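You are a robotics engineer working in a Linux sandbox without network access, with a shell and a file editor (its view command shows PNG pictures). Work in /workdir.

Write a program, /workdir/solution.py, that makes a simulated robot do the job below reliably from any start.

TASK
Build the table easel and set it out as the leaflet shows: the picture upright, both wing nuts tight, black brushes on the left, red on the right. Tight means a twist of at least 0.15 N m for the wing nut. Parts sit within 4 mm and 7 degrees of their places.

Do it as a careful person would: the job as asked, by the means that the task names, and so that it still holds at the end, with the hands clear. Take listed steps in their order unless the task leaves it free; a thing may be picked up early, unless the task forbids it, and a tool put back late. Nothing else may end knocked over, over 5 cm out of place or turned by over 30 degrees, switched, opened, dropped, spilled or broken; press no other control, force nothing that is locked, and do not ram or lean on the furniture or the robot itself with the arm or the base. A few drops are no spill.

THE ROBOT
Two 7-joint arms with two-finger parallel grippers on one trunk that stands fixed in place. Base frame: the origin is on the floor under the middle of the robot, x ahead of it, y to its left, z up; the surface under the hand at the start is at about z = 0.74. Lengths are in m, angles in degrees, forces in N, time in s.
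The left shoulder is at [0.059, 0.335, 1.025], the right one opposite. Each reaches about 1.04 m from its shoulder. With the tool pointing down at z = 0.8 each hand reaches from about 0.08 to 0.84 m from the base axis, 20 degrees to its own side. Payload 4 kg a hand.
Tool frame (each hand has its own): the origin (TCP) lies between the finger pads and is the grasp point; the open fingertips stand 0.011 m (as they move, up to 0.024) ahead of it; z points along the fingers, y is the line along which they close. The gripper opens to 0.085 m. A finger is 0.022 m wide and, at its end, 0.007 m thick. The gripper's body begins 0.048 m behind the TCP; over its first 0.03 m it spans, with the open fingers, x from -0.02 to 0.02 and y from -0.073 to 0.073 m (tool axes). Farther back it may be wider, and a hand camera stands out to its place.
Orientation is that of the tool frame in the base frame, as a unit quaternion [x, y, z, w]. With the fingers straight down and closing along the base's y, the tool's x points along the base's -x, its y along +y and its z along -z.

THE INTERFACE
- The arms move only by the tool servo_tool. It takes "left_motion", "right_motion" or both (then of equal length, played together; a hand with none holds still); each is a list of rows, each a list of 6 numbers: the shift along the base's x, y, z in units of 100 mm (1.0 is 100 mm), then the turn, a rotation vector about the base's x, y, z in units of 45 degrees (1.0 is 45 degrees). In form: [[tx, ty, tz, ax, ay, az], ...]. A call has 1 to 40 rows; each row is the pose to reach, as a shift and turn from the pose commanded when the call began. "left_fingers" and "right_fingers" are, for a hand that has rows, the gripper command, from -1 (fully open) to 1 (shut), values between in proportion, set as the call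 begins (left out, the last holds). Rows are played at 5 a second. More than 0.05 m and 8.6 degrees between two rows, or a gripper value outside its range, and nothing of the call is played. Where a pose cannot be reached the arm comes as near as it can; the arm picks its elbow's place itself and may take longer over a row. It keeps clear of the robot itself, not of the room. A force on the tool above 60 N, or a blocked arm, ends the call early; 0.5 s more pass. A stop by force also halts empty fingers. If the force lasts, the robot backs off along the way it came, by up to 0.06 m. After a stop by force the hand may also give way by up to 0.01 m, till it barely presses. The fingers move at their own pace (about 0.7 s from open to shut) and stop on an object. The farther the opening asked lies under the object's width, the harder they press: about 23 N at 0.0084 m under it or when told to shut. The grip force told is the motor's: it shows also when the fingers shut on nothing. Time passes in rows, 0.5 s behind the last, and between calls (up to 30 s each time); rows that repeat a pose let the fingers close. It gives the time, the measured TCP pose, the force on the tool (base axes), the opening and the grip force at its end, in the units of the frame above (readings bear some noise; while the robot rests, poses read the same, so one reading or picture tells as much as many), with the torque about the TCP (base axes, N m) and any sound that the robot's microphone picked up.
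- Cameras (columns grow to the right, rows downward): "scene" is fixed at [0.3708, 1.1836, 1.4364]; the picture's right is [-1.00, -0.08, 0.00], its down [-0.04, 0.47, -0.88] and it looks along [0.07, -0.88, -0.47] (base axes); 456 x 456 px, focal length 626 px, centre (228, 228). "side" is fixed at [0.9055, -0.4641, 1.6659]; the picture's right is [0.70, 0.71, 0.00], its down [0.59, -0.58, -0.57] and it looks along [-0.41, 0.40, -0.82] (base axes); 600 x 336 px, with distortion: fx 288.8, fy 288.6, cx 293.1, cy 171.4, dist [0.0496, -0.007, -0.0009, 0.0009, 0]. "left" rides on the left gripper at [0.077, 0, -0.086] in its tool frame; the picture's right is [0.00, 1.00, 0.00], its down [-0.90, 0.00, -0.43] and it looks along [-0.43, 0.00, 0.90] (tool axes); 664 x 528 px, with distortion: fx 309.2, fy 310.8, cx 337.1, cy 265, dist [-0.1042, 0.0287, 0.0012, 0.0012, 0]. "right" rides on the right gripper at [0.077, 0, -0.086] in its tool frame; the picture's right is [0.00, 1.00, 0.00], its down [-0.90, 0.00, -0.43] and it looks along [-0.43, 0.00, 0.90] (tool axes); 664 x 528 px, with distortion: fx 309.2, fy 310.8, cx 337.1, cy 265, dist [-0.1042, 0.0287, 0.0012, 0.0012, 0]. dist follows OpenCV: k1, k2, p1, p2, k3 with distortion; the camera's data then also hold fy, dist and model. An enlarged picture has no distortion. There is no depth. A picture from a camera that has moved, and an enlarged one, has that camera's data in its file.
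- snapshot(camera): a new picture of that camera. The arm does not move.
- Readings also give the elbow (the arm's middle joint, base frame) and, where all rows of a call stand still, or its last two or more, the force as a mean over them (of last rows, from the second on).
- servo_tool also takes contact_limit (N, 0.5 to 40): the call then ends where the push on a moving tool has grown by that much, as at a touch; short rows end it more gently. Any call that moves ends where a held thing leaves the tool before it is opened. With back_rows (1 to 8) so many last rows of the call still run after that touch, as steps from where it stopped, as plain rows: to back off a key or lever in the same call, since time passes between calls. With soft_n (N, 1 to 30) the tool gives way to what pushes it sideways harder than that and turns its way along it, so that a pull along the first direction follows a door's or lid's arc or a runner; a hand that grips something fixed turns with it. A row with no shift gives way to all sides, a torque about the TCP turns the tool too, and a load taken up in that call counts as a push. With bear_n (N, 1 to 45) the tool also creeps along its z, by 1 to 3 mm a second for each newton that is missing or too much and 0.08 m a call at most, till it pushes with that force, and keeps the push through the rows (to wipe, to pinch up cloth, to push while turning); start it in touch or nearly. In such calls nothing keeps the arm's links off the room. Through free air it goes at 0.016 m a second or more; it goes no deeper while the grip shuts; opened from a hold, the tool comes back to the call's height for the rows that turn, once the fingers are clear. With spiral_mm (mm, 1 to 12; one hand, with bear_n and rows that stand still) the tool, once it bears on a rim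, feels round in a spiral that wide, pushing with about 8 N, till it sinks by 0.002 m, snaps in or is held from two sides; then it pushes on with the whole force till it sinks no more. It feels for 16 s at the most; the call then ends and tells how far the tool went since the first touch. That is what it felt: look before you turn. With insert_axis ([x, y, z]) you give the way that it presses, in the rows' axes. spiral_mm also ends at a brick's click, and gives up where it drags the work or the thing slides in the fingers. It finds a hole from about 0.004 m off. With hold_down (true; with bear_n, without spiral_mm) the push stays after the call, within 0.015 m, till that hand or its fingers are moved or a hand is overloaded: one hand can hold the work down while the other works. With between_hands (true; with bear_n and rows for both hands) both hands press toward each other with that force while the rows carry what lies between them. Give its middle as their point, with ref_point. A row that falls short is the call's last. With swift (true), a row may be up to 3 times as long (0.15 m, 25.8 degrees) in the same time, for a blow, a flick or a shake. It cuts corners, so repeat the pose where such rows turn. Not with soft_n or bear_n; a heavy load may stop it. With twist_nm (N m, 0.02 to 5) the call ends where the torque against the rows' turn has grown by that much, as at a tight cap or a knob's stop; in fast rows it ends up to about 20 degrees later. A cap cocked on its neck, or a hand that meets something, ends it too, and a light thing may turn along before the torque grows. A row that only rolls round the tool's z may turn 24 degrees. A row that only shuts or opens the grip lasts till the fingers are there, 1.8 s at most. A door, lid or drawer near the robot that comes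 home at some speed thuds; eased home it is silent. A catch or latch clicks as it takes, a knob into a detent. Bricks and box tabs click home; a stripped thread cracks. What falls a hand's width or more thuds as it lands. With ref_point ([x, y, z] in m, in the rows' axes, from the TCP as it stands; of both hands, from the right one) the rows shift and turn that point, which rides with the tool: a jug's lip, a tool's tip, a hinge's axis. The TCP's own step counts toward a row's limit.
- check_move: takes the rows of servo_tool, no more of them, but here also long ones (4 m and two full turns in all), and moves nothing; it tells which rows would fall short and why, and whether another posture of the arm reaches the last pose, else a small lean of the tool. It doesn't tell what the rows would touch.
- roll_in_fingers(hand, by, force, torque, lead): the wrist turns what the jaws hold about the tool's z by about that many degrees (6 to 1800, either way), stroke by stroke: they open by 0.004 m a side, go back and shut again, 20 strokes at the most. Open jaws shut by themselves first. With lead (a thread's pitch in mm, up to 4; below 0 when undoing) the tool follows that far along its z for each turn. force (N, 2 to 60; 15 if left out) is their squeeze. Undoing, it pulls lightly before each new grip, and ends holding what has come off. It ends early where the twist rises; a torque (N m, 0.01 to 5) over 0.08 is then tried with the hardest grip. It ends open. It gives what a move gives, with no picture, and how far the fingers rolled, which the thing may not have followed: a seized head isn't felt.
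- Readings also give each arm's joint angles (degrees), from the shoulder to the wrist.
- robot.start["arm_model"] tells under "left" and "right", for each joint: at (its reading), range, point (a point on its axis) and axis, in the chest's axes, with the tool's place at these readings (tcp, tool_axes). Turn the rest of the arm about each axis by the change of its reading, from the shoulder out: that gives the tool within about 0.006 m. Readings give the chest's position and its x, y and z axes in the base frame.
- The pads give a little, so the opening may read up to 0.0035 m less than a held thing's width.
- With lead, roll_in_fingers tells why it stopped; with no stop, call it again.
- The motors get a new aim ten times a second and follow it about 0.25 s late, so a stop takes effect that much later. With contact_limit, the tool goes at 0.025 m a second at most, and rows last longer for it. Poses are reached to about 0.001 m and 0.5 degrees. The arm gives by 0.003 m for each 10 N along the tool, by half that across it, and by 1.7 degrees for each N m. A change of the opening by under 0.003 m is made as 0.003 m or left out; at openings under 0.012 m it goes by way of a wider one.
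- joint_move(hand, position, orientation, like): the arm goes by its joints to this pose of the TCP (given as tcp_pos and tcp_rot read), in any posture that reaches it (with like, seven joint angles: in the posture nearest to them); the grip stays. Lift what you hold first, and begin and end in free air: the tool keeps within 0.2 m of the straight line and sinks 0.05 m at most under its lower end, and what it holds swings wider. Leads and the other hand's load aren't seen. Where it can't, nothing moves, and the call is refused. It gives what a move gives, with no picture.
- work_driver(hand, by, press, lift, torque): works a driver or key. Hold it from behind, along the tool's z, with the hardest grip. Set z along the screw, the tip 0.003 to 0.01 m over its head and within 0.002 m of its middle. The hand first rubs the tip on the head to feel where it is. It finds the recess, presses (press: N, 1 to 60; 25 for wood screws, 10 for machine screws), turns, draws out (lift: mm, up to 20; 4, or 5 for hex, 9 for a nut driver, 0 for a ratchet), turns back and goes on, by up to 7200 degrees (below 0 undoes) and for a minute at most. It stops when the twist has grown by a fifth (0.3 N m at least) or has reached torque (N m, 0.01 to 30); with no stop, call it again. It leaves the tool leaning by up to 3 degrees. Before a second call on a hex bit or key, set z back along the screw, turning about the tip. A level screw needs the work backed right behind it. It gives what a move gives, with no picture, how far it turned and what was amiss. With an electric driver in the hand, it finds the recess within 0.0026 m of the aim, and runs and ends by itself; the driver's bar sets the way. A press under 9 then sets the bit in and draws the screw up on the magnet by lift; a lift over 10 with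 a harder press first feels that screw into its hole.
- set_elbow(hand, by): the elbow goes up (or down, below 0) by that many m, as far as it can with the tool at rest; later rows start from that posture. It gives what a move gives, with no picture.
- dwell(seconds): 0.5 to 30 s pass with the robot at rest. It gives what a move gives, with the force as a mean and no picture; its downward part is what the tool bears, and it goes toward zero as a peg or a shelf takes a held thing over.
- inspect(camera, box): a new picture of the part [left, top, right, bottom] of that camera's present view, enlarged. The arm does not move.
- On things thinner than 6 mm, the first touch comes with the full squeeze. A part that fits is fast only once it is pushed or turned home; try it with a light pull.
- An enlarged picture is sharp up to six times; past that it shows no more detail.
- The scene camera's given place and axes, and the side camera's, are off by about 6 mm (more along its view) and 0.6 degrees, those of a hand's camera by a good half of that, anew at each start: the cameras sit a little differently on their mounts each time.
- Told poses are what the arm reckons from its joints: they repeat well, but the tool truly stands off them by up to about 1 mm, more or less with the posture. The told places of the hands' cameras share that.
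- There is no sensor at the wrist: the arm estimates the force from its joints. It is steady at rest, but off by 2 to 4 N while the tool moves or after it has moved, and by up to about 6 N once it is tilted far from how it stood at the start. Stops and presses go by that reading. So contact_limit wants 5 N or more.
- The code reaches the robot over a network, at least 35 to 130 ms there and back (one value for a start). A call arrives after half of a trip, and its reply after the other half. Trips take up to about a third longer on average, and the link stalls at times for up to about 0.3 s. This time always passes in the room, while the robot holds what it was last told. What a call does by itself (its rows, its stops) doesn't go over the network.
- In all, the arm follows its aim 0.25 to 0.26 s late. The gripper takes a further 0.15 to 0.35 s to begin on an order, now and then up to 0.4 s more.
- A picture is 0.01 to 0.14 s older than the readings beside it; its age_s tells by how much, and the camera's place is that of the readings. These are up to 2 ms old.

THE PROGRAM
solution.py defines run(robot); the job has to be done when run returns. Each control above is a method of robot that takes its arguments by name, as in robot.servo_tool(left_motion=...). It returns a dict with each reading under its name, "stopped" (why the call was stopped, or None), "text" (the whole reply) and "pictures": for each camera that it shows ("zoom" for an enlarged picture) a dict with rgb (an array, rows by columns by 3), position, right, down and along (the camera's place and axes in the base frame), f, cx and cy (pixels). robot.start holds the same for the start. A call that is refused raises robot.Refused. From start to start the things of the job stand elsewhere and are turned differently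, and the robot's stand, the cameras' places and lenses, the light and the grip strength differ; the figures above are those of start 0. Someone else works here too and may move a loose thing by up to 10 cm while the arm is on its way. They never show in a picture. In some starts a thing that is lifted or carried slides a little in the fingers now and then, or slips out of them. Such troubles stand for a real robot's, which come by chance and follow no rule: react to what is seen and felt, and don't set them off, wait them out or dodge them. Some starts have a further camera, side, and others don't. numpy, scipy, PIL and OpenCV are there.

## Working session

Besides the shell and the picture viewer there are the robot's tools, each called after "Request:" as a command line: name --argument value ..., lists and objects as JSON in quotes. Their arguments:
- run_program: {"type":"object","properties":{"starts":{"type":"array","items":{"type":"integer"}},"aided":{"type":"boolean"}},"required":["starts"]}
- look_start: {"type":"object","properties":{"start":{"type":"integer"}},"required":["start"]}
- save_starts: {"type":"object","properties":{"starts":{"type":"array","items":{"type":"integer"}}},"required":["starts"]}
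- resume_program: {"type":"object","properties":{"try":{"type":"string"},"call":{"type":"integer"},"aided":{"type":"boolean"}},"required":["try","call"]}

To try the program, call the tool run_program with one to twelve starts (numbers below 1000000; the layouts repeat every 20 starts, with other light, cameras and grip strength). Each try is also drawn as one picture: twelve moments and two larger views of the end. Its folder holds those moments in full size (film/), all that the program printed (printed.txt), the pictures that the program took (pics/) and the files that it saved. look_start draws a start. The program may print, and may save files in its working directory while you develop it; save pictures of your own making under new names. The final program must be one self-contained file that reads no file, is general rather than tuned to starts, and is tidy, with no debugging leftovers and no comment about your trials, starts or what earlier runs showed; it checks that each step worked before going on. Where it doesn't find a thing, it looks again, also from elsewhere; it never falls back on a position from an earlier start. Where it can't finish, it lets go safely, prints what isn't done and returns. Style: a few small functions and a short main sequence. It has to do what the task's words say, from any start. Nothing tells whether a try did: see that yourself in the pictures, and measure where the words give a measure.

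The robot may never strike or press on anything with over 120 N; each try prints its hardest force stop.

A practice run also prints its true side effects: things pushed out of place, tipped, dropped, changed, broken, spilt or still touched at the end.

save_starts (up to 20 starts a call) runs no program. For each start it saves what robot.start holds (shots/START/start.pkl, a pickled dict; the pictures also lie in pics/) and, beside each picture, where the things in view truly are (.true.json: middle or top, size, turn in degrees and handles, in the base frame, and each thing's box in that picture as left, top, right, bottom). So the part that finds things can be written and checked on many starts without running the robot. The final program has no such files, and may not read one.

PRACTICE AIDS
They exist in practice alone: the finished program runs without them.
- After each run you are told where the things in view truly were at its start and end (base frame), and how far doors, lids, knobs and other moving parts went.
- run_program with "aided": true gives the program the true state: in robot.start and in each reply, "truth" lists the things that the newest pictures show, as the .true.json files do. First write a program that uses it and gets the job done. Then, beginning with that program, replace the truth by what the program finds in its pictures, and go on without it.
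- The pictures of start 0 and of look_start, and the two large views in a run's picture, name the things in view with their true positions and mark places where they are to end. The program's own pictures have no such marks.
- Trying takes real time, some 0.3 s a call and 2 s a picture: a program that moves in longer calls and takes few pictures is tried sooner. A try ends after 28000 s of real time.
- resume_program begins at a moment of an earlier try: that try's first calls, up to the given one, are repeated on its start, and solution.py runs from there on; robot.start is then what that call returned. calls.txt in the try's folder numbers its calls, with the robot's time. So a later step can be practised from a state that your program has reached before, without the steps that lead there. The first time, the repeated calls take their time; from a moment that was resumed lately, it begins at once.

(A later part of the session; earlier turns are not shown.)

```bash
cd /workdir; ls; wc -l dev/*.py
```

```text
dev
pics
runs
shots
solution.py
start0
  222 dev/a_geometry.py
  176 dev/b_view.py
   98 dev/c_kin.py
  146 dev/d_parts.py
   71 dev/devtail.py
   26 dev/dim_base.py
   33 dev/dim_left.py
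   31 dev/dim_right.py
  224 dev/e_hand.py
  122 dev/f_survey.py
  114 dev/g_grips.py
  219 dev/h_handling.py
   16 dev/kin.py
   49 dev/lib0.py
   17 dev/m1.py
    9 dev/main.py
   14 dev/mont.py
   28 dev/plantest.py
   21 dev/show.py
  107 dev/tools.py
 1743 total
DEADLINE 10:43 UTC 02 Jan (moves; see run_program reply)
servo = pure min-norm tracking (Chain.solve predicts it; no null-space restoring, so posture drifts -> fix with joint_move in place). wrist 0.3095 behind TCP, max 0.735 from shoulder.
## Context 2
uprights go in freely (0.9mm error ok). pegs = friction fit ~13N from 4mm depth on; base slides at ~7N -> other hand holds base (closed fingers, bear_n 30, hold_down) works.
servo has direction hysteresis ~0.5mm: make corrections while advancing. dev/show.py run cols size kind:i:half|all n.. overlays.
```

```bash
cd /workdir; cat dev/a_geometry.py dev/b_view.py
```

```text
import functools
import itertools

import cv2
import numpy as np
from scipy.spatial.transform import Rotation

# ----------------------------------------------------------------------------------------------
# Poses: 4 x 4 matrices. Lengths in m, angles in degrees.
# ----------------------------------------------------------------------------------------------
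MM = 0.001
X, Y, Z = np.eye(3)
NO_BOXES = np.zeros((0, 4, 4))      # a box is the matrix that maps the cube from -1 to 1 onto it


def shift(x=0.0, y=0.0, z=0.0):
    pose = np.eye(4)
    pose[:3, 3] = x, y, z
    return pose


def turn(vector):
    pose = np.eye(4)
    pose[:3, :3] = cv2.Rodrigues(np.radians(np.asarray(vector, float)))[0]
    return pose


def rx(angle):
    return turn(X * angle)


def ry(angle):
    return turn(Y * angle)


def rz(angle):
    return turn(Z * angle)


def inv(pose):
    out = np.eye(4)
    out[:3, :3] = pose[:3, :3].T
    out[:3, 3] = -pose[:3, :3].T @ pose[:3, 3]
    return out


def nudge(six):
    """A small pose from three shifts in mm and three turns in degrees."""
    pose = turn(six[3:])
    pose[:3, 3] = np.asarray(six[:3]) * MM
    return pose


def place_of(pose):
    return pose[:3, 3].copy()


def turn_of(pose):
    return Rotation.from_matrix(pose[:3, :3]).as_rotvec(degrees=True)


def yaw_of(pose):
    return np.degrees(np.arctan2(pose[1, 0] - pose[0, 1], pose[0, 0] + pose[1, 1]))


def apart(a, b):
    """Distance and angle between two poses."""
    return np.linalg.norm(a[:3, 3] - b[:3, 3]), np.linalg.norm(turn_of(inv(a) @ b))


def moved(pose, by):
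    """The pose shifted along the base frame's axes."""
    return shift(*by) @ pose


def line(a, b, step, angle=8.0):
    """Poses on the straight way from a to b, b included, no farther apart than a step and an angle."""
    distance, twist = apart(a, b)
    count = int(max(1, np.ceil(distance / step - 1e-6), np.ceil(twist / angle - 1e-6)))
    way, axis = place_of(b) - place_of(a), turn_of(inv(a) @ b)
    return [moved(a, way * part) @ turn(axis * part) for part in np.arange(1, count + 1) / count]


def path_through(poses, step, angle=8.0):
    return [poses[0]] + [pose for a, b in zip(poses, poses[1:]) for pose in line(a, b, step, angle)]


def pointing(yaw, tilt):
    """The tool pointing down, its camera toward the robot, then leant to the camera's side and turned."""
    return rz(yaw) @ ry(180 - tilt)


def carry(pose, points):
    return np.asarray(points) @ pose[:3, :3].T + pose[:3, 3]


def unit(vectors):
    vectors = np.asarray(vectors, float)
    return vectors / np.maximum(np.linalg.norm(vectors, axis=-1, keepdims=True), 1e-12)


def wrap(angle):
    return (angle + 180.0) % 360.0 - 180.0


class Shape:
    """A part as the cameras and the planner know it, given in mm: sharp edges, rods and solid boxes."""

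    def __init__(self, pitch=4.0):
        self.pitch = pitch
        self.edges = np.zeros((0, 4, 3))    # point, tangent, and the normals of the two faces that meet there
        self.soft = np.zeros(0, bool)       # rounded edges, which show only as an outline
        self.rods = []
        self.boxes = NO_BOXES

    def edge(self, a, b, face, other=None, frame=np.eye(4), count=None):
        a, b = np.array(a, float), np.array(b, float)
        count = count or int(np.clip(np.linalg.norm(b - a) / self.pitch, 3, 24))
        points = (a + np.outer((np.arange(count) + 1) / (count + 1), b - a)) * MM
        return self._add(points, unit(b - a), face, face if other is None else other, frame)

    def outline(self, corners, face=Z, frame=np.eye(4), count=None):
        for a, b in zip(corners, list(corners[1:]) + [corners[0]]):
            self.edge(a, b, face, frame=frame, count=count)
        return self

    def square(self, x, y, z, side, frame=np.eye(4)):
        h = side / 2
        corners = [(x - h, y - h, z), (x + h, y - h, z), (x + h, y + h, z), (x - h, y + h, z)]
        return self.outline(corners, frame=frame, count=7)

    def ring(self, x, y, z, radius, face=Z, frame=np.eye(4), count=20, wall=False, soft=False):
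        angle = (np.arange(count) + 0.5) * 2 * np.pi / count
        out = np.c_[np.cos(angle), np.sin(angle), 0 * angle]
        return self._add((out * radius + (x, y, z)) * MM, np.cross(Z, out), face, out if wall or soft else face, frame, soft)

    def rod(self, a, b, radius, end_radius=None, count=10):
        steps = (np.arange(count) + 0.5) / count
        a, b = np.array(a, float), np.array(b, float)
        radii = radius + steps * ((end_radius or radius) - radius)
        self.rods.append(((a + np.outer(steps, b - a)) * MM, unit(b - a), radii * MM))
        return self

    def solid(self, low, high, frame=np.eye(4)):
        low, high = np.array(low, float) * MM, np.array(high, float) * MM
        self.boxes = np.concatenate([self.boxes, [frame @ shift(*(low + high) / 2) @ np.diag([*(high - low) / 2, 1])]])
        return self

    def block(self, low, high, frame=np.eye(4), foot=False):
        """A solid box with its edges; those of its underside only with foot."""
        ends = np.array([low, high], float)
        for along in range(3):
            i, j = (along + 1) % 3, (along + 2) % 3
            for side_i, side_j in ((0, 0), (0, 1), (1, 0), (1, 1)):
                a = ends[0].copy()
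                a[i], a[j] = ends[side_i, i], ends[side_j, j]
                b = a.copy()
                b[along] = ends[1, along]
                if foot or b[2] > ends[0, 2]:
                    faces = np.eye(3)[i] * (2 * side_i - 1), np.eye(3)[j] * (2 * side_j - 1)
                    self.edge(a, b, *faces, frame=frame)
        return self.solid(low, high, frame)

    def include(self, other, frame):
        """Takes in another shape that stands at that pose."""
        self._add(*other.edges.transpose(1, 0, 2), frame, other.soft)
        self.rods += [(carry(frame, middles), frame[:3, :3] @ axis, radii) for middles, axis, radii in other.rods]
        self.boxes = np.concatenate([self.boxes, frame @ other.boxes])
        return self

    def _add(self, points, tangent, face, other, frame, soft=False):
        rows = np.stack([np.broadcast_to(v, points.shape) for v in (points, tangent, face, other)], 1)
        rows = rows @ frame[:3, :3].T
        rows[:, 0] += frame[:3, 3]
        self.edges = np.concatenate([self.edges, rows])
        self.soft = np.concatenate([self.soft, np.broadcast_to(soft, len(rows))])
        return self

    def contour(self, eye):
        """Points and tangents of the edges and rod outlines, and which of them face an eye at that place."""
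        points, tangents = [self.edges[:, 0]], [self.edges[:, 1]]
        sight = unit(eye - points[0])
        faces = np.einsum('ij,ikj->ik', sight, self.edges[:, 2:]) > 0.08
        facing = [faces.any(axis=1) & ~(self.soft & faces.all(axis=1))]
        for middles, axis, radii in self.rods:
            sight = eye - middles
            sight -= np.outer(sight @ axis, axis)
            sine = np.minimum(radii / np.maximum(np.linalg.norm(sight, axis=1), 1e-9), 1)[:, None]
            for side in (-1, 1):
                out = unit(sight) * sine + side * np.cross(axis, unit(sight)) * np.sqrt(1 - sine ** 2)
                points.append(middles + out * radii[:, None])
                tangents.append(np.broadcast_to(axis, middles.shape))
                facing.append(sine[:, 0] < 0.5)
        return np.concatenate(points), np.concatenate(tangents), np.concatenate(facing)


def corners_of(boxes):
    cube = np.array([(x, y, z, 1) for x in (-1, 1) for y in (-1, 1) for z in (-1, 1)])
    return np.einsum('mij,nj->mni', boxes[:, :3], cube).reshape(-1, 3)


def hidden(eye, points, boxes):
    """Which of the points lie behind one of the boxes, seen from the eye."""
    local = np.linalg.inv(boxes)
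    start = (local[:, :3, :3] @ eye + local[:, :3, 3])[:, :, None]
    way = local[:, :3, :3] @ (points - eye).T
    way[np.abs(way) < 1e-9] = 1e-9
    half = 1 - 0.3 * MM / np.linalg.norm(boxes[:, :3, :3], axis=1)[:, :, None]
    middle, width = -start / way, half / np.abs(way)
    enter, leave = (middle - width).max(axis=1), (middle + width).min(axis=1)
    return ((enter < leave) & (enter > 0) & (enter < 0.995)).any(axis=0)


def clearance(some, others, enough=0.03):
    """The least gap between two sets of boxes, below 0 where they overlap, and no more than enough."""
    reach = [np.abs(boxes[:, :3, :3]).sum(axis=2) for boxes in (some, others)]
    between = others[None, :, :3, 3] - some[:, None, :3, 3]
    i, j = np.nonzero((np.abs(between) < reach[0][:, None] + reach[1][None] + enough).all(axis=2))
    a, b = some[i, :3, :3].transpose(0, 2, 1), others[j, :3, :3].transpose(0, 2, 1)
    axes = unit(np.concatenate([a, b, np.cross(a[:, :, None], b[:, None]).reshape(-1, 9, 3) + 1e-11], axis=1))
    widths = np.abs(axes @ np.concatenate([a, b], axis=1).transpose(0, 2, 1)).sum(axis=2)
    return (np.abs(np.einsum('nkj,nj->nk', axes, between[i, j])) - widths).max(axis=1).min(initial=enough)
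# ----------------------------------------------------------------------------------------------
# Pictures, and fitting shapes to the edges in them
# ----------------------------------------------------------------------------------------------
class View:
    """A picture with its lens. mount holds the correction of its camera's told pose."""

    def __init__(self, picture, mount, screens=NO_BOXES):
        self.rgb = np.asarray(picture['rgb'])
        self.size = self.rgb.shape[1::-1]
        self.focal = np.array([picture['f'], picture.get('fy', picture['f'])])
        self.centre = np.array([picture['cx'], picture['cy']]) - 0.5
        self.dist = np.array(picture.get('dist', np.zeros(5)), float)
        self.told = shift(*picture['position'])
        axes = np.array([picture[key] for key in ('right', 'down', 'along')], float).T
        self.told[:3, :3] = Rotation.from_matrix(axes).as_matrix()
        self.mount = mount
        self.screens = screens
        self.tone = cv2.GaussianBlur(np.log(self.rgb.astype(np.float32) + 25), (0, 0), 0.8)

    @property
    def pose(self):
        return self.told @ nudge(self.mount)

    def project(self, points):
        """Pixels of points of the base frame; far outside the picture for those behind the camera."""
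        local = carry(inv(self.pose), points)
        depth = np.maximum(local[..., 2], 1e-3)
        x, y = np.clip(local[..., 0] / depth, -2, 2), np.clip(local[..., 1] / depth, -2, 2)
        k1, k2, p1, p2, k3 = self.dist
        r2 = x * x + y * y
        gain = 1 + r2 * (k1 + r2 * (k2 + r2 * k3))
        bent = (x * gain + 2 * p1 * x * y + p2 * (r2 + 2 * x * x), y * gain + p1 * (r2 + 2 * y * y) + 2 * p2 * x * y)
        return np.stack(bent, -1) * self.focal + self.centre

    def rays(self, pixels):
        lens = np.array([[self.focal[0], 0, self.centre[0]], [0, self.focal[1], self.centre[1]], [0, 0, 1]])
        flat = cv2.undistortPoints(np.array(pixels, float).reshape(-1, 1, 2), lens, self.dist)[:, 0]
        return unit(np.c_[flat, np.ones(len(flat))] @ self.pose[:3, :3].T)

    def inside(self, pixels, border=3):
        return np.all((pixels >= border) & (pixels < np.array(self.size) - 1 - border), axis=-1)

    def sample(self, image, pixels):
        """The image's values at an array of pixels of two or three dimensions."""
        grid = np.asarray(pixels, np.float32)
        grid = grid[None] if grid.ndim == 2 else grid
        values = cv2.remap(image, grid[..., 0], grid[..., 1], cv2.INTER_LINEAR, borderMode=cv2.BORDER_REPLICATE)
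        return values[0] if np.ndim(pixels) == 2 else values

    def contour(self, shape, pose, screens=NO_BOXES):
        """The shape's edge points that this view shows: points and tangents in the shape's frame."""
        eye = place_of(self.pose)
        points, tangents, facing = shape.contour(carry(inv(pose), eye))
        world = carry(pose, points)
        index = np.flatnonzero(facing & self.inside(self.project(world)))
        index = index[~hidden(eye, world[index], np.concatenate([pose @ shape.boxes, self.screens, screens]))]
        return points[index], tangents[index]

    def trace(self, pose, points, tangents):
        """Pixels of edge points, the edges' normals in the picture, and the pixels that a mm makes there."""
        pixels = self.project(carry(pose, points))
        along = unit(self.project(carry(pose, points + 0.2 * MM * tangents)) - pixels)
        scale = self.focal[0] * MM / np.linalg.norm(carry(pose, points) - place_of(self.pose), axis=-1)
        return pixels, along[..., ::-1] * (1, -1), scale

    def find_edges(self, pixels, normals, reach):
        """Looks along each normal for the edge that is strongest and near: its offset in pixels and its strength."""
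        span = int(np.ceil(np.max(reach, initial=2))) + 2
        steps = np.arange(-span, span + 0.1, 0.5)
        line = pixels[:, None] + steps[None, :, None] * normals[:, None]
        along = (normals[:, ::-1] * (1, -1))[:, None]
        profile = sum(self.sample(self.tone, line + k * along) for k in (-1.5, 0, 1.5)) / 3
        slope = np.linalg.norm(profile[:, 4:] - profile[:, :-4], axis=2)
        steps = steps[3:-3]
        left, middle, right = slope[:, :-2], slope[:, 1:-1], slope[:, 2:]
        peak = (middle >= left) & (middle > right) & (np.abs(steps) <= reach[:, None])
        merit = peak * np.minimum(middle, 0.35) * np.exp(-0.5 * (steps / (0.7 * reach[:, None])) ** 2)
        best = np.arange(len(pixels)), merit.argmax(axis=1)
        bend = np.minimum(left[best] - 2 * middle[best] + right[best], -1e-6)
        offset = steps[best[1]] + np.clip(0.25 * (left[best] - right[best]) / bend, -0.5, 0.5)
        return offset, middle[best] * peak[best]

    def contrast(self, shape, pose, changes, blur, screens=NO_BOXES):
        """How well the picture's edges, give or take blur mm, suit the shape at each pose @ change."""
        points, tangents = self.contour(shape, pose, screens)
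        if len(points) < 8:
            return np.zeros(len(changes))
        pick = np.unique(np.linspace(0, len(points) - 1, 160).astype(int))
        ends = np.stack([points[pick], points[pick] + MM * tangents[pick]])
        gap = max(1.0, blur * np.median(self.trace(pose, points, tangents)[2]))
        scores = []
        for some in np.array_split(pose @ changes, len(changes) // 2000 + 1):
            pixels, ahead = self.project(np.einsum('mij,enj->emni', some[:, :3, :3], ends) + some[:, None, :3, 3])
            across = unit(ahead - pixels)[..., ::-1] * (gap, -gap)
            step = np.linalg.norm(self.sample(self.tone, pixels + across) - self.sample(self.tone, pixels - across), axis=2)
            scores.append((np.minimum(step, 0.45) * self.inside(pixels)).mean(axis=1))
        return np.concatenate(scores) / 0.45


def grid(*ranges):
    """Small poses: every mix of the six ranges (half width, step), as for nudge; None leaves one out."""
    axes = [np.arange(-r[0], r[0] + 1e-6, r[1]) if r else [0.0] for r in ranges + (None,) * (6 - len(ranges))]
    mixes = np.stack(np.meshgrid(*axes), -1).reshape(-1, 6)
    poses = np.tile(np.eye(4), (len(mixes), 1, 1))
    poses[:, :3, :3] = Rotation.from_rotvec(mixes[:, 3:], degrees=True).as_matrix()
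    poses[:, :3, 3] = mixes[:, :3] * MM
    return poses


def candidates(views, shape, pose, changes, blur, screens=NO_BOXES, count=3):
    """The few distinct poses among pose @ changes that suit the views best, each with a score from 0 to 1."""
    scores = np.mean([view.contrast(shape, pose, changes, blur, screens) for view in views], axis=0)
    corners = np.einsum('mij,nj->mni', changes[:, :3], np.c_[corners_of(shape.boxes[:2]), np.ones(8 * len(shape.boxes[:2]))])
    found = []
    while len(found) < count and scores.max() >= 0:
        best = scores.argmax()
        found.append((pose @ changes[best], scores[best]))
        scores[np.linalg.norm(corners - corners[best], axis=2).max(axis=1) < 2.5 * blur * MM] = -1
    return found


def search(views, shape, pose, changes, blur, screens=NO_BOXES):
    return candidates(views, shape, pose, changes, blur, screens, 1)[0]


def edge_errors(view, shape, pose, reach, screens):
    """How far the picture's edges lie off the shape's, in mm, and how that changes with its pose, the camera's and its size."""
    points, tangents = view.contour(shape, pose, screens)
    if len(points) < 2:
        return np.zeros(0), np.zeros((0, 13)), np.zeros(0), np.zeros(0, bool)
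    pixels, normals, scale = view.trace(pose, points, tangents)
    offset, strength = view.find_edges(pixels, normals, np.maximum(reach * scale, 2))
    steps = [nudge(step) for step in 0.01 * np.eye(6)]
    poses = [pose @ step for step in steps] + [view.pose @ inv(step) @ inv(view.pose) @ pose for step in steps]
    middle, growth = points.mean(axis=0), 1 + 0.01 * MM / np.linalg.norm(points.std(axis=0))
    poses.append(pose @ shift(*middle) @ np.diag([growth, growth, growth, 1]) @ shift(*-middle))
    slopes = np.stack([((view.project(carry(other, points)) - pixels) * normals).sum(axis=1) for other in poses], 1)
    return offset / scale, 100 * slopes / scale[:, None], np.hypot(0.12, 0.3 / scale), strength > 0.05


def refine(views, shape, pose, spread, reaches=(3, 2, 1, 0.7), screens=NO_BOXES, fingers=None):
    """Fits the pose to the views' edges; spread is how far off it may be, in mm and degrees, as for nudge.

    Given the shape of the fingers in the views, it fits the mount that they share too. Gives the pose and
    the share of the shape's edges that the views bear out."""
    spread = np.maximum(np.r_[spread, np.repeat((3, 0.5), 3) * bool(fingers), 0.2], 1e-3)
    total, support = np.zeros(13), 0.0
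    for reach in reaches:
        found = [edge_errors(view, shape, pose @ nudge(total[:6]), reach, screens) for view in views]
        for view in views if fingers else ():
            found.append(edge_errors(view, fingers, view.told @ inv(CAMERA), reach, NO_BOXES))
            found[-1][1][:, [0, 1, 2, 3, 4, 5, 12]] = 0
        errors, slopes, noise, seen = map(np.concatenate, zip(*found))
        if len(errors) < 6:
            return pose, 0.0
        trust = seen / noise ** 2 * min(1, 60 * len(views) / len(errors))
        step = np.zeros(13)
        for width in [0.7] * 3 + [0.3] * 5:
            weights = trust / (1 + ((errors - slopes @ step) / np.maximum(width * reach, 1.5 * noise)) ** 2) ** 2
            step = np.linalg.solve(slopes.T @ (slopes * weights[:, None]) + np.diag(spread ** -2),
                                   slopes.T @ (weights * errors) - total / spread ** 2)
        total[:12] += step[:12]
        if fingers:
            views[0].mount += step[6:12]
        support = np.mean(seen & (np.abs(errors - slopes @ step) < 0.25 + 1.5 * noise))
    return pose @ nudge(total[:6]), support


def relocate(views, shape, pose, spread, changes, screens=NO_BOXES):
    """Like refine, but it also tries whether the shape has made one of the changes."""
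    near = refine(views, shape, pose, spread, screens=screens)
    if near[1] > 0.88:
        return near
    far = max((refine(views, shape, other, spread, (2, 1, 0.7), screens)
               for other, _ in candidates(views, shape, pose, changes, 1.2, screens)), key=lambda fit: fit[1])
    return far if far[1] > near[1] + 0.08 else near
```

```bash
cd /workdir; cat dev/c_kin.py dev/d_parts.py
```

```text
# ----------------------------------------------------------------------------------------------
# The arm's joints
# ----------------------------------------------------------------------------------------------
WRIST = 0.3095      # how far the wrist lies behind the TCP
JOINT_STIFFNESS = np.array([900, 600, 600, 600, 500, 500, 500])     # N m a radian
EASY_RANGE = np.array([(-125, -60, -135, 2, -175, -10, -175), (125, 126, 135, 145, 175, 117, 175)])


class Chain:
    """Kinematics of one arm, worked for many postures at once."""

    def __init__(self, start, side):
        model = start['arm_model'][side]
        chest = shift(*start['chest position'])
        chest[:3, :3] = np.array(start['chest axes']).T
        self.at = np.array(model['at'])
        self.low, self.high = np.array(model['range']).T
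        self.low, self.high = np.maximum(self.low, EASY_RANGE[0]), np.minimum(self.high, EASY_RANGE[1])
        self.points = carry(chest, model['point'])
        self.axes = unit(np.array(model['axis']) @ chest[:3, :3].T)
        self.tool = chest @ shift(*model['tcp'])
        self.tool[:3, :3] = Rotation.from_matrix(chest[:3, :3] @ np.array(model['tool_axes']).T).as_matrix()
        self.column = self.points[1] - np.outer((0, 0.08, 0.16), Z)
        self.avoid = self.column * (1, -1, 1)       # points along the other arm
        spread = np.random.default_rng(0).uniform(-1, 1, (48, 7))
        self.seeds = (0, 30, 0, 80, 0, 60, 0) + spread * (70, 20, 90, 25, 130, 25, 170)

    def forward(self, postures):
        """The tool's poses, and the joints' places and axes."""
        angles = np.radians(np.atleast_2d(postures) - self.at)
        poses = np.tile(np.eye(4), (len(angles), 1, 1))
        places, axes = [], []
        for point, axis, angle in zip(self.points, self.axes, angles.T):
            places.append(poses[:, :3, :3] @ point + poses[:, :3, 3])
            axes.append(poses[:, :3, :3] @ axis)
            skew = np.cross(np.eye(3), axis)
            turned = np.eye(3) + np.sin(angle)[:, None, None] * skew + (1 - np.cos(angle))[:, None, None] * (skew @ skew)
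            poses[:, :3, :3] = poses[:, :3, :3] @ turned
            poses[:, :3, 3] = places[-1] - poses[:, :3, :3] @ point
        return poses @ self.tool, np.stack(places, 1), np.stack(axes, 1)

    def solve(self, goal, postures, rounds=14):
        """Each posture moved as little as need be to bring the tool to the goal, and whether that worked."""
        postures = np.array(postures, float)
        for _ in range(rounds):
            poses, places, axes = self.forward(postures)
            twist = Rotation.from_matrix(goal[:3, :3] @ poses[:, :3, :3].transpose(0, 2, 1)).as_rotvec()
            error = np.c_[goal[:3, 3] - poses[:, :3, 3], 0.3 * twist]
            if np.abs(error).max() < 0.1 * MM:
                break
            jacobian = np.concatenate([np.cross(axes, poses[:, None, :3, 3] - places), 0.3 * axes], 2)
            square = jacobian.transpose(0, 2, 1) @ jacobian + 1e-4 * np.eye(6)
            step = np.degrees(jacobian @ np.linalg.solve(square, error[..., None]))[..., 0]
            postures += step / np.maximum(1, np.abs(step).max(axis=1, keepdims=True) / 35)
        return postures, np.linalg.norm(error, axis=1) < 1 * MM

    def give(self, posture, force):
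        """How far a force on the tool pushes it aside, as the joints yield."""
        pose, places, axes = (values[0] for values in self.forward(posture))
        levers = np.cross(axes, place_of(pose) - places)
        return (levers @ force / JOINT_STIFFNESS) @ levers

    def limbs(self, postures):
        """Points along the arm from the shoulder to the gripper; the sixth is the elbow."""
        places = self.forward(postures)[1][:, [1, 3, 5, 6]]
        steps = [np.linspace(places[:, k], places[:, k + 1], count, endpoint=False) for k, count in enumerate((5, 4, 2))]
        return np.concatenate(steps + [places[None, :, 3]]).transpose(1, 0, 2)

    def strain(self, postures):
        """A cost for postures: joints near their ends, an elbow that is low or swung inward, the other arm near."""
        room = np.minimum(postures - self.low, self.high - postures)
        limbs = self.limbs(postures)
        inward = (self.points[0, 1] - limbs[:, 5, 1]) * np.sign(self.points[0, 1])
        gap = np.linalg.norm(limbs[:, :, None] - self.avoid, axis=3).min(axis=(1, 2))
        excess = np.c_[2 - room / 12, (1.3 - limbs[:, 5, 2]) / 0.14, (inward - 0.1) / 0.12, (0.19 - gap) / 0.04]
        return (np.maximum(0, excess) ** 2).sum(axis=1) + np.where((room.min(axis=1) < 4) | (gap < 0.125), np.inf, 0)

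    def track(self, postures, poses):
        """Where postures end up as the tool is servoed through the poses, and the most strain on the way."""
        postures = np.array(postures, float, ndmin=2)
        worst = np.zeros(len(postures))
        for pose in poses:
            going = np.isfinite(worst)
            if going.any():
                postures[going], reached = self.solve(pose, postures[going])
                worst[going] = np.where(reached, np.maximum(worst[going], self.strain(postures[going])), np.inf)
        return postures, worst

    def may_reach(self, poses):
        """A quick test: is the wrist neither too near to the shoulder nor too far from it?"""
        distances = np.linalg.norm(np.array([carry(pose, -WRIST * Z) for pose in poses]) - self.points[1], axis=1)
        return 0.25 < distances.min() and distances.max() < 0.735

    def best_posture(self, poses, near):
        """The posture at the first pose from which the tool goes through the others most easily, and its cost."""
        first = wrap(self.solve(poses[0], np.vstack([near, self.seeds]), rounds=22)[0])
        cost = self.track(first, path_through(poses, 0.1, 20))[1] + np.abs(first - near) @ (3, 3, 2, 2, 1, 1, 1) / 500
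        return first[cost.argmin()], cost.min()


# ----------------------------------------------------------------------------------------------
# The kit, in mm. Each part's frame has x away from the robot, y to the left and z up as it is laid out.
# ----------------------------------------------------------------------------------------------
SIDES = {'right': -1, 'left': 1}
SOCKETS = shift(0.0572, 0, 0.055) @ ry(11)      # the top of the leaning block, in the base's frame
FOOT = SOCKETS @ shift(z=-0.030)                # midway between the feet of the uprights
CAMERA = shift(0.077, 0, -0.086) @ turn([-19.93, -19.93, 88.4])
FULL_OPENING = 0.0853


def at(x=0.0, y=0.0, z=0.0):
    """A shift given in mm."""
    return shift(x * MM, y * MM, z * MM)


def base_shape():
    shape = Shape(8).block((-100, -150, 0), (100, 150, 18.4)).block((-21, -85, -40), (21, 85, 0), SOCKETS)
    for side in (-1, 1):
        shape.square(0, 60 * side, 0, 18.6, SOCKETS)
        shape.block((0, 128.2 * side - 14, 18), (90, 128.2 * side + 14, 53.6))
        shape.ring(18, 128.2 * side, 53.6, 5.4, count=12).ring(72, 128.2 * side, 53.6, 5.4, count=12)
        shape.solid((-88, 112 * side - 26, 18), (-36, 112 * side + 26, 19))
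    return shape


def tray_shape(front, holder_x, holder_size):
    shape = Shape(10).solid((front, -115, 0), (front + 300, 115, 6))
    for inset in (0, 5):
        x0, x1, y = front + inset, front + 300 - inset, 115 - inset
        shape.outline([(x0, -y, 9.6), (x1, -y, 9.6), (x1, y, 9.6), (x0, y, 9.6)])
    for x in (front, front + 295):
        shape.solid((x, -115, 0), (x + 5, 115, 10))
    for y in (-115, 110):
        shape.solid((front, y, 0), (front + 300, y + 5, 10))
    width, length, height = holder_size
    return shape.block((holder_x - width / 2, -length / 2, 6), (holder_x + width / 2, length / 2, height))


def wood_tray_shape():
    shape = tray_shape(-165, 108, (32.8, 168, 32.5))
    for x in (40, 62):
        shape.solid((x, -62, 6), (x + 8, -38, 25.5)).solid((x, 38, 6), (x + 8, 62, 25.5))
    return shape


def small_tray_shape():
    shape = tray_shape(-156, 117, (30, 200, 37.5))
    return shape.solid((-60, 18, 6), (-36, 32, 23)).solid((-60, 68, 6), (-36, 82, 23))


def upright_shape():
    shape = Shape(8).block((-9, -9, 0), (9, 9, 201), foot=True).solid((-7, -7, 201), (7, 7, 205))
    shape.ring(0, 0, 0, 3.1, frame=at(-9, 0, 50) @ ry(-90), count=12)
    return shape.rod((0, 0, 207), (0, 0, 223), 2.8, count=5).solid((-2, -2, 205), (2, 2, 226))


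def peg_shape():
    shape = Shape().rod((-13, 0, 0), (-1, 0, 0), 7).rod((5, 0, 0), (22, 0, 0), 3).solid((-16, -5, -5), (0, 5, 5))
    shape.ring(0, 0, -0.2, 7, frame=ry(90), soft=True).ring(0, 0, 15.45, 6.6, frame=ry(-90), soft=True)
    return shape.ring(0, 0, 25.2, 2.5, frame=ry(90), count=16, soft=True).solid((0, -2, -2), (25, 2, 2))


def slider_shape(length, thickness, lip):
    """The ledge or the clamp bar: a slat with two square holes and a lip along its front."""
    shape = Shape(6).block((-24, -length / 2, 0), (24, length / 2, thickness), foot=True)
    shape.block((-24, -length / 2, lip[0]), (-20, length / 2, lip[1]))
    return shape.square(7, 60, thickness, 19.2).square(7, -60, thickness, 19.2)


def rail_shape():
    return Shape(6).block((-12, -80, 0), (12, 80, 10), foot=True).ring(0, 60, 10, 3.66).ring(0, -60, 10, 3.66)


def nut_shape():
    shape = Shape(2).rod((0, 0, 1), (0, 0, 8), 7, count=5).solid((-4.5, -4.5, 0), (4.5, 4.5, 9))
    shape.ring(0, 0, 0, 6.9, face=-Z, wall=True).ring(0, 0, 9, 6.9, wall=True).ring(0, 0, 9, 2.7, count=8)
    wing = np.array([(7, 2), (13, 5), (16, 15.3), (15.3, 17.2), (13, 18.1), (10, 18), (8.2, 16.5), (5.8, 9)])
    for side in (rz(0), rz(180)):
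        shape.solid((-2, 8.5, 6), (2, 13.5, 17), side)
        for a, b in zip(wing, wing[1:]):
            count = int(np.ceil(np.linalg.norm(b - a) / 1.5))
            shape.edge((2, *a), (2, *b), X, frame=side, count=count).edge((-2, *a), (-2, *b), -X, frame=side, count=count)
    return shape


def pot_shape():
    shape = Shape().ring(0, 0, 42, 22, count=36).ring(0, 0, 42, 20, count=36).rod((0, 0, 4), (0, 0, 38), 22)
    for yaw in (0, 45, 90, 135):
        shape.solid((-20, -8.4, 0), (20, 8.4, 41), rz(yaw))
    return shape


def brush_shape():
    shape = Shape().rod((0, 0, 4), (0, 0, 35), 4.0, 4.46, count=8).rod((0, 0, 35), (0, 0, 60), 4.46, 4.8, count=6)
    shape.rod((0, 0, 60), (0, 0, 85), 4.8, 5.3, count=6).rod((0, 0, 85), (0, 0, 110), 5.3, 4.9, count=6)
    return shape.solid((-3, -3, 0), (3, 3, 168))


SHAPES = {
    'base': base_shape(), 'wood tray': wood_tray_shape(), 'small tray': small_tray_shape(),
    'upright': upright_shape(), 'peg': peg_shape(), 'ledge': slider_shape(190, 16, (16, 23)),
    'picture': Shape(6).block((-6, -74, 0), (6, 74, 105), foot=True), 'clamp bar': slider_shape(170, 14.2, (-7, 0)),
    'head rail': rail_shape(), 'washer': Shape().ring(0, 0, 2, 9, count=32).ring(0, 0, 2, 3.4).solid((-6, -6, 0), (6, 6, 2)),
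    'nut': nut_shape(), 'palette': Shape(5).block((-23, -55, 0), (23, 55, 16), foot=True), 'pot': pot_shape(),
    'brush': brush_shape(),
}

# Where the parts are packed, in their tray's frame.
PACKED = {
    'wood tray': [('upright', at(108, -60, 6)), ('upright', at(108, 60, 6)), ('ledge', at(0, 0, 6)),
                  ('picture', at(55, 0, 6)), ('clamp bar', at(-65, 0, 14.4)), ('head rail', at(-128, 0, 13))],
    'small tray': [('peg', at(-62, 75, 21)), ('peg', at(-62, 25, 21)), ('washer', at(-61, -25, 15)),
                   ('washer', at(-61, -75, 15)), ('palette', at(0, 0, 6))]
                  + [('brush', at(117, y, 6)) for y in (75, 25, -25, -75)],
}


def finger_tip(opening):
    """How far the fingertips stand ahead of the TCP, in mm."""
    return np.sqrt(57 ** 2 - (opening / MM / 2 - 5) ** 2) - 32.7


@functools.lru_cache(maxsize=None)
def gripper_boxes(opening):
    """The gripper, its camera and the wrist in the tool's frame."""
    half, tip, shape = opening / MM / 2, finger_tip(opening), Shape()
    lean = np.degrees(np.arcsin((half - 5) / 57))
    for side in (rz(0), rz(180)):
        shape.solid((-11, half, tip - 38), (11, half + 7.3, tip), side)
        shape.solid((-8, half + 7, tip - 38), (8, half + 13.5, tip - 5), side)
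        shape.solid((-14, half + 3, tip - 58), (14, half + 31, tip - 39), side)
        shape.solid((-19.5, -6, -6), (19.5, 6, 62), side @ at(0, 12.7, -77) @ rx(-lean))
        shape.solid((-14, -7, -48), (14, 8, 0), side @ at(0, half + 26, tip - 49) @ rx(36 - 0.85 * lean))
    shape.solid((-20, -37, -92), (20, 37, -48)).solid((-55, -20, -128), (-20, 20, -78)).solid((63, -22, -122), (100, 22, -80))
    shape.solid((-38, -38, -150), (38, 38, -90)).solid((-45, -45, -345), (45, 45, -150))
    return shape.solid((45, -47, -185), (75, 47, -150)).boxes


def pad_shape(opening):
    half, tip = opening / MM / 2, finger_tip(opening)
    shape = Shape(4)
    for side in (rz(0), rz(180)):
        shape.block((-11.3, half, tip - 37), (11.3, half + 7.1, tip - 0.2), side, foot=True)
    return shape
```

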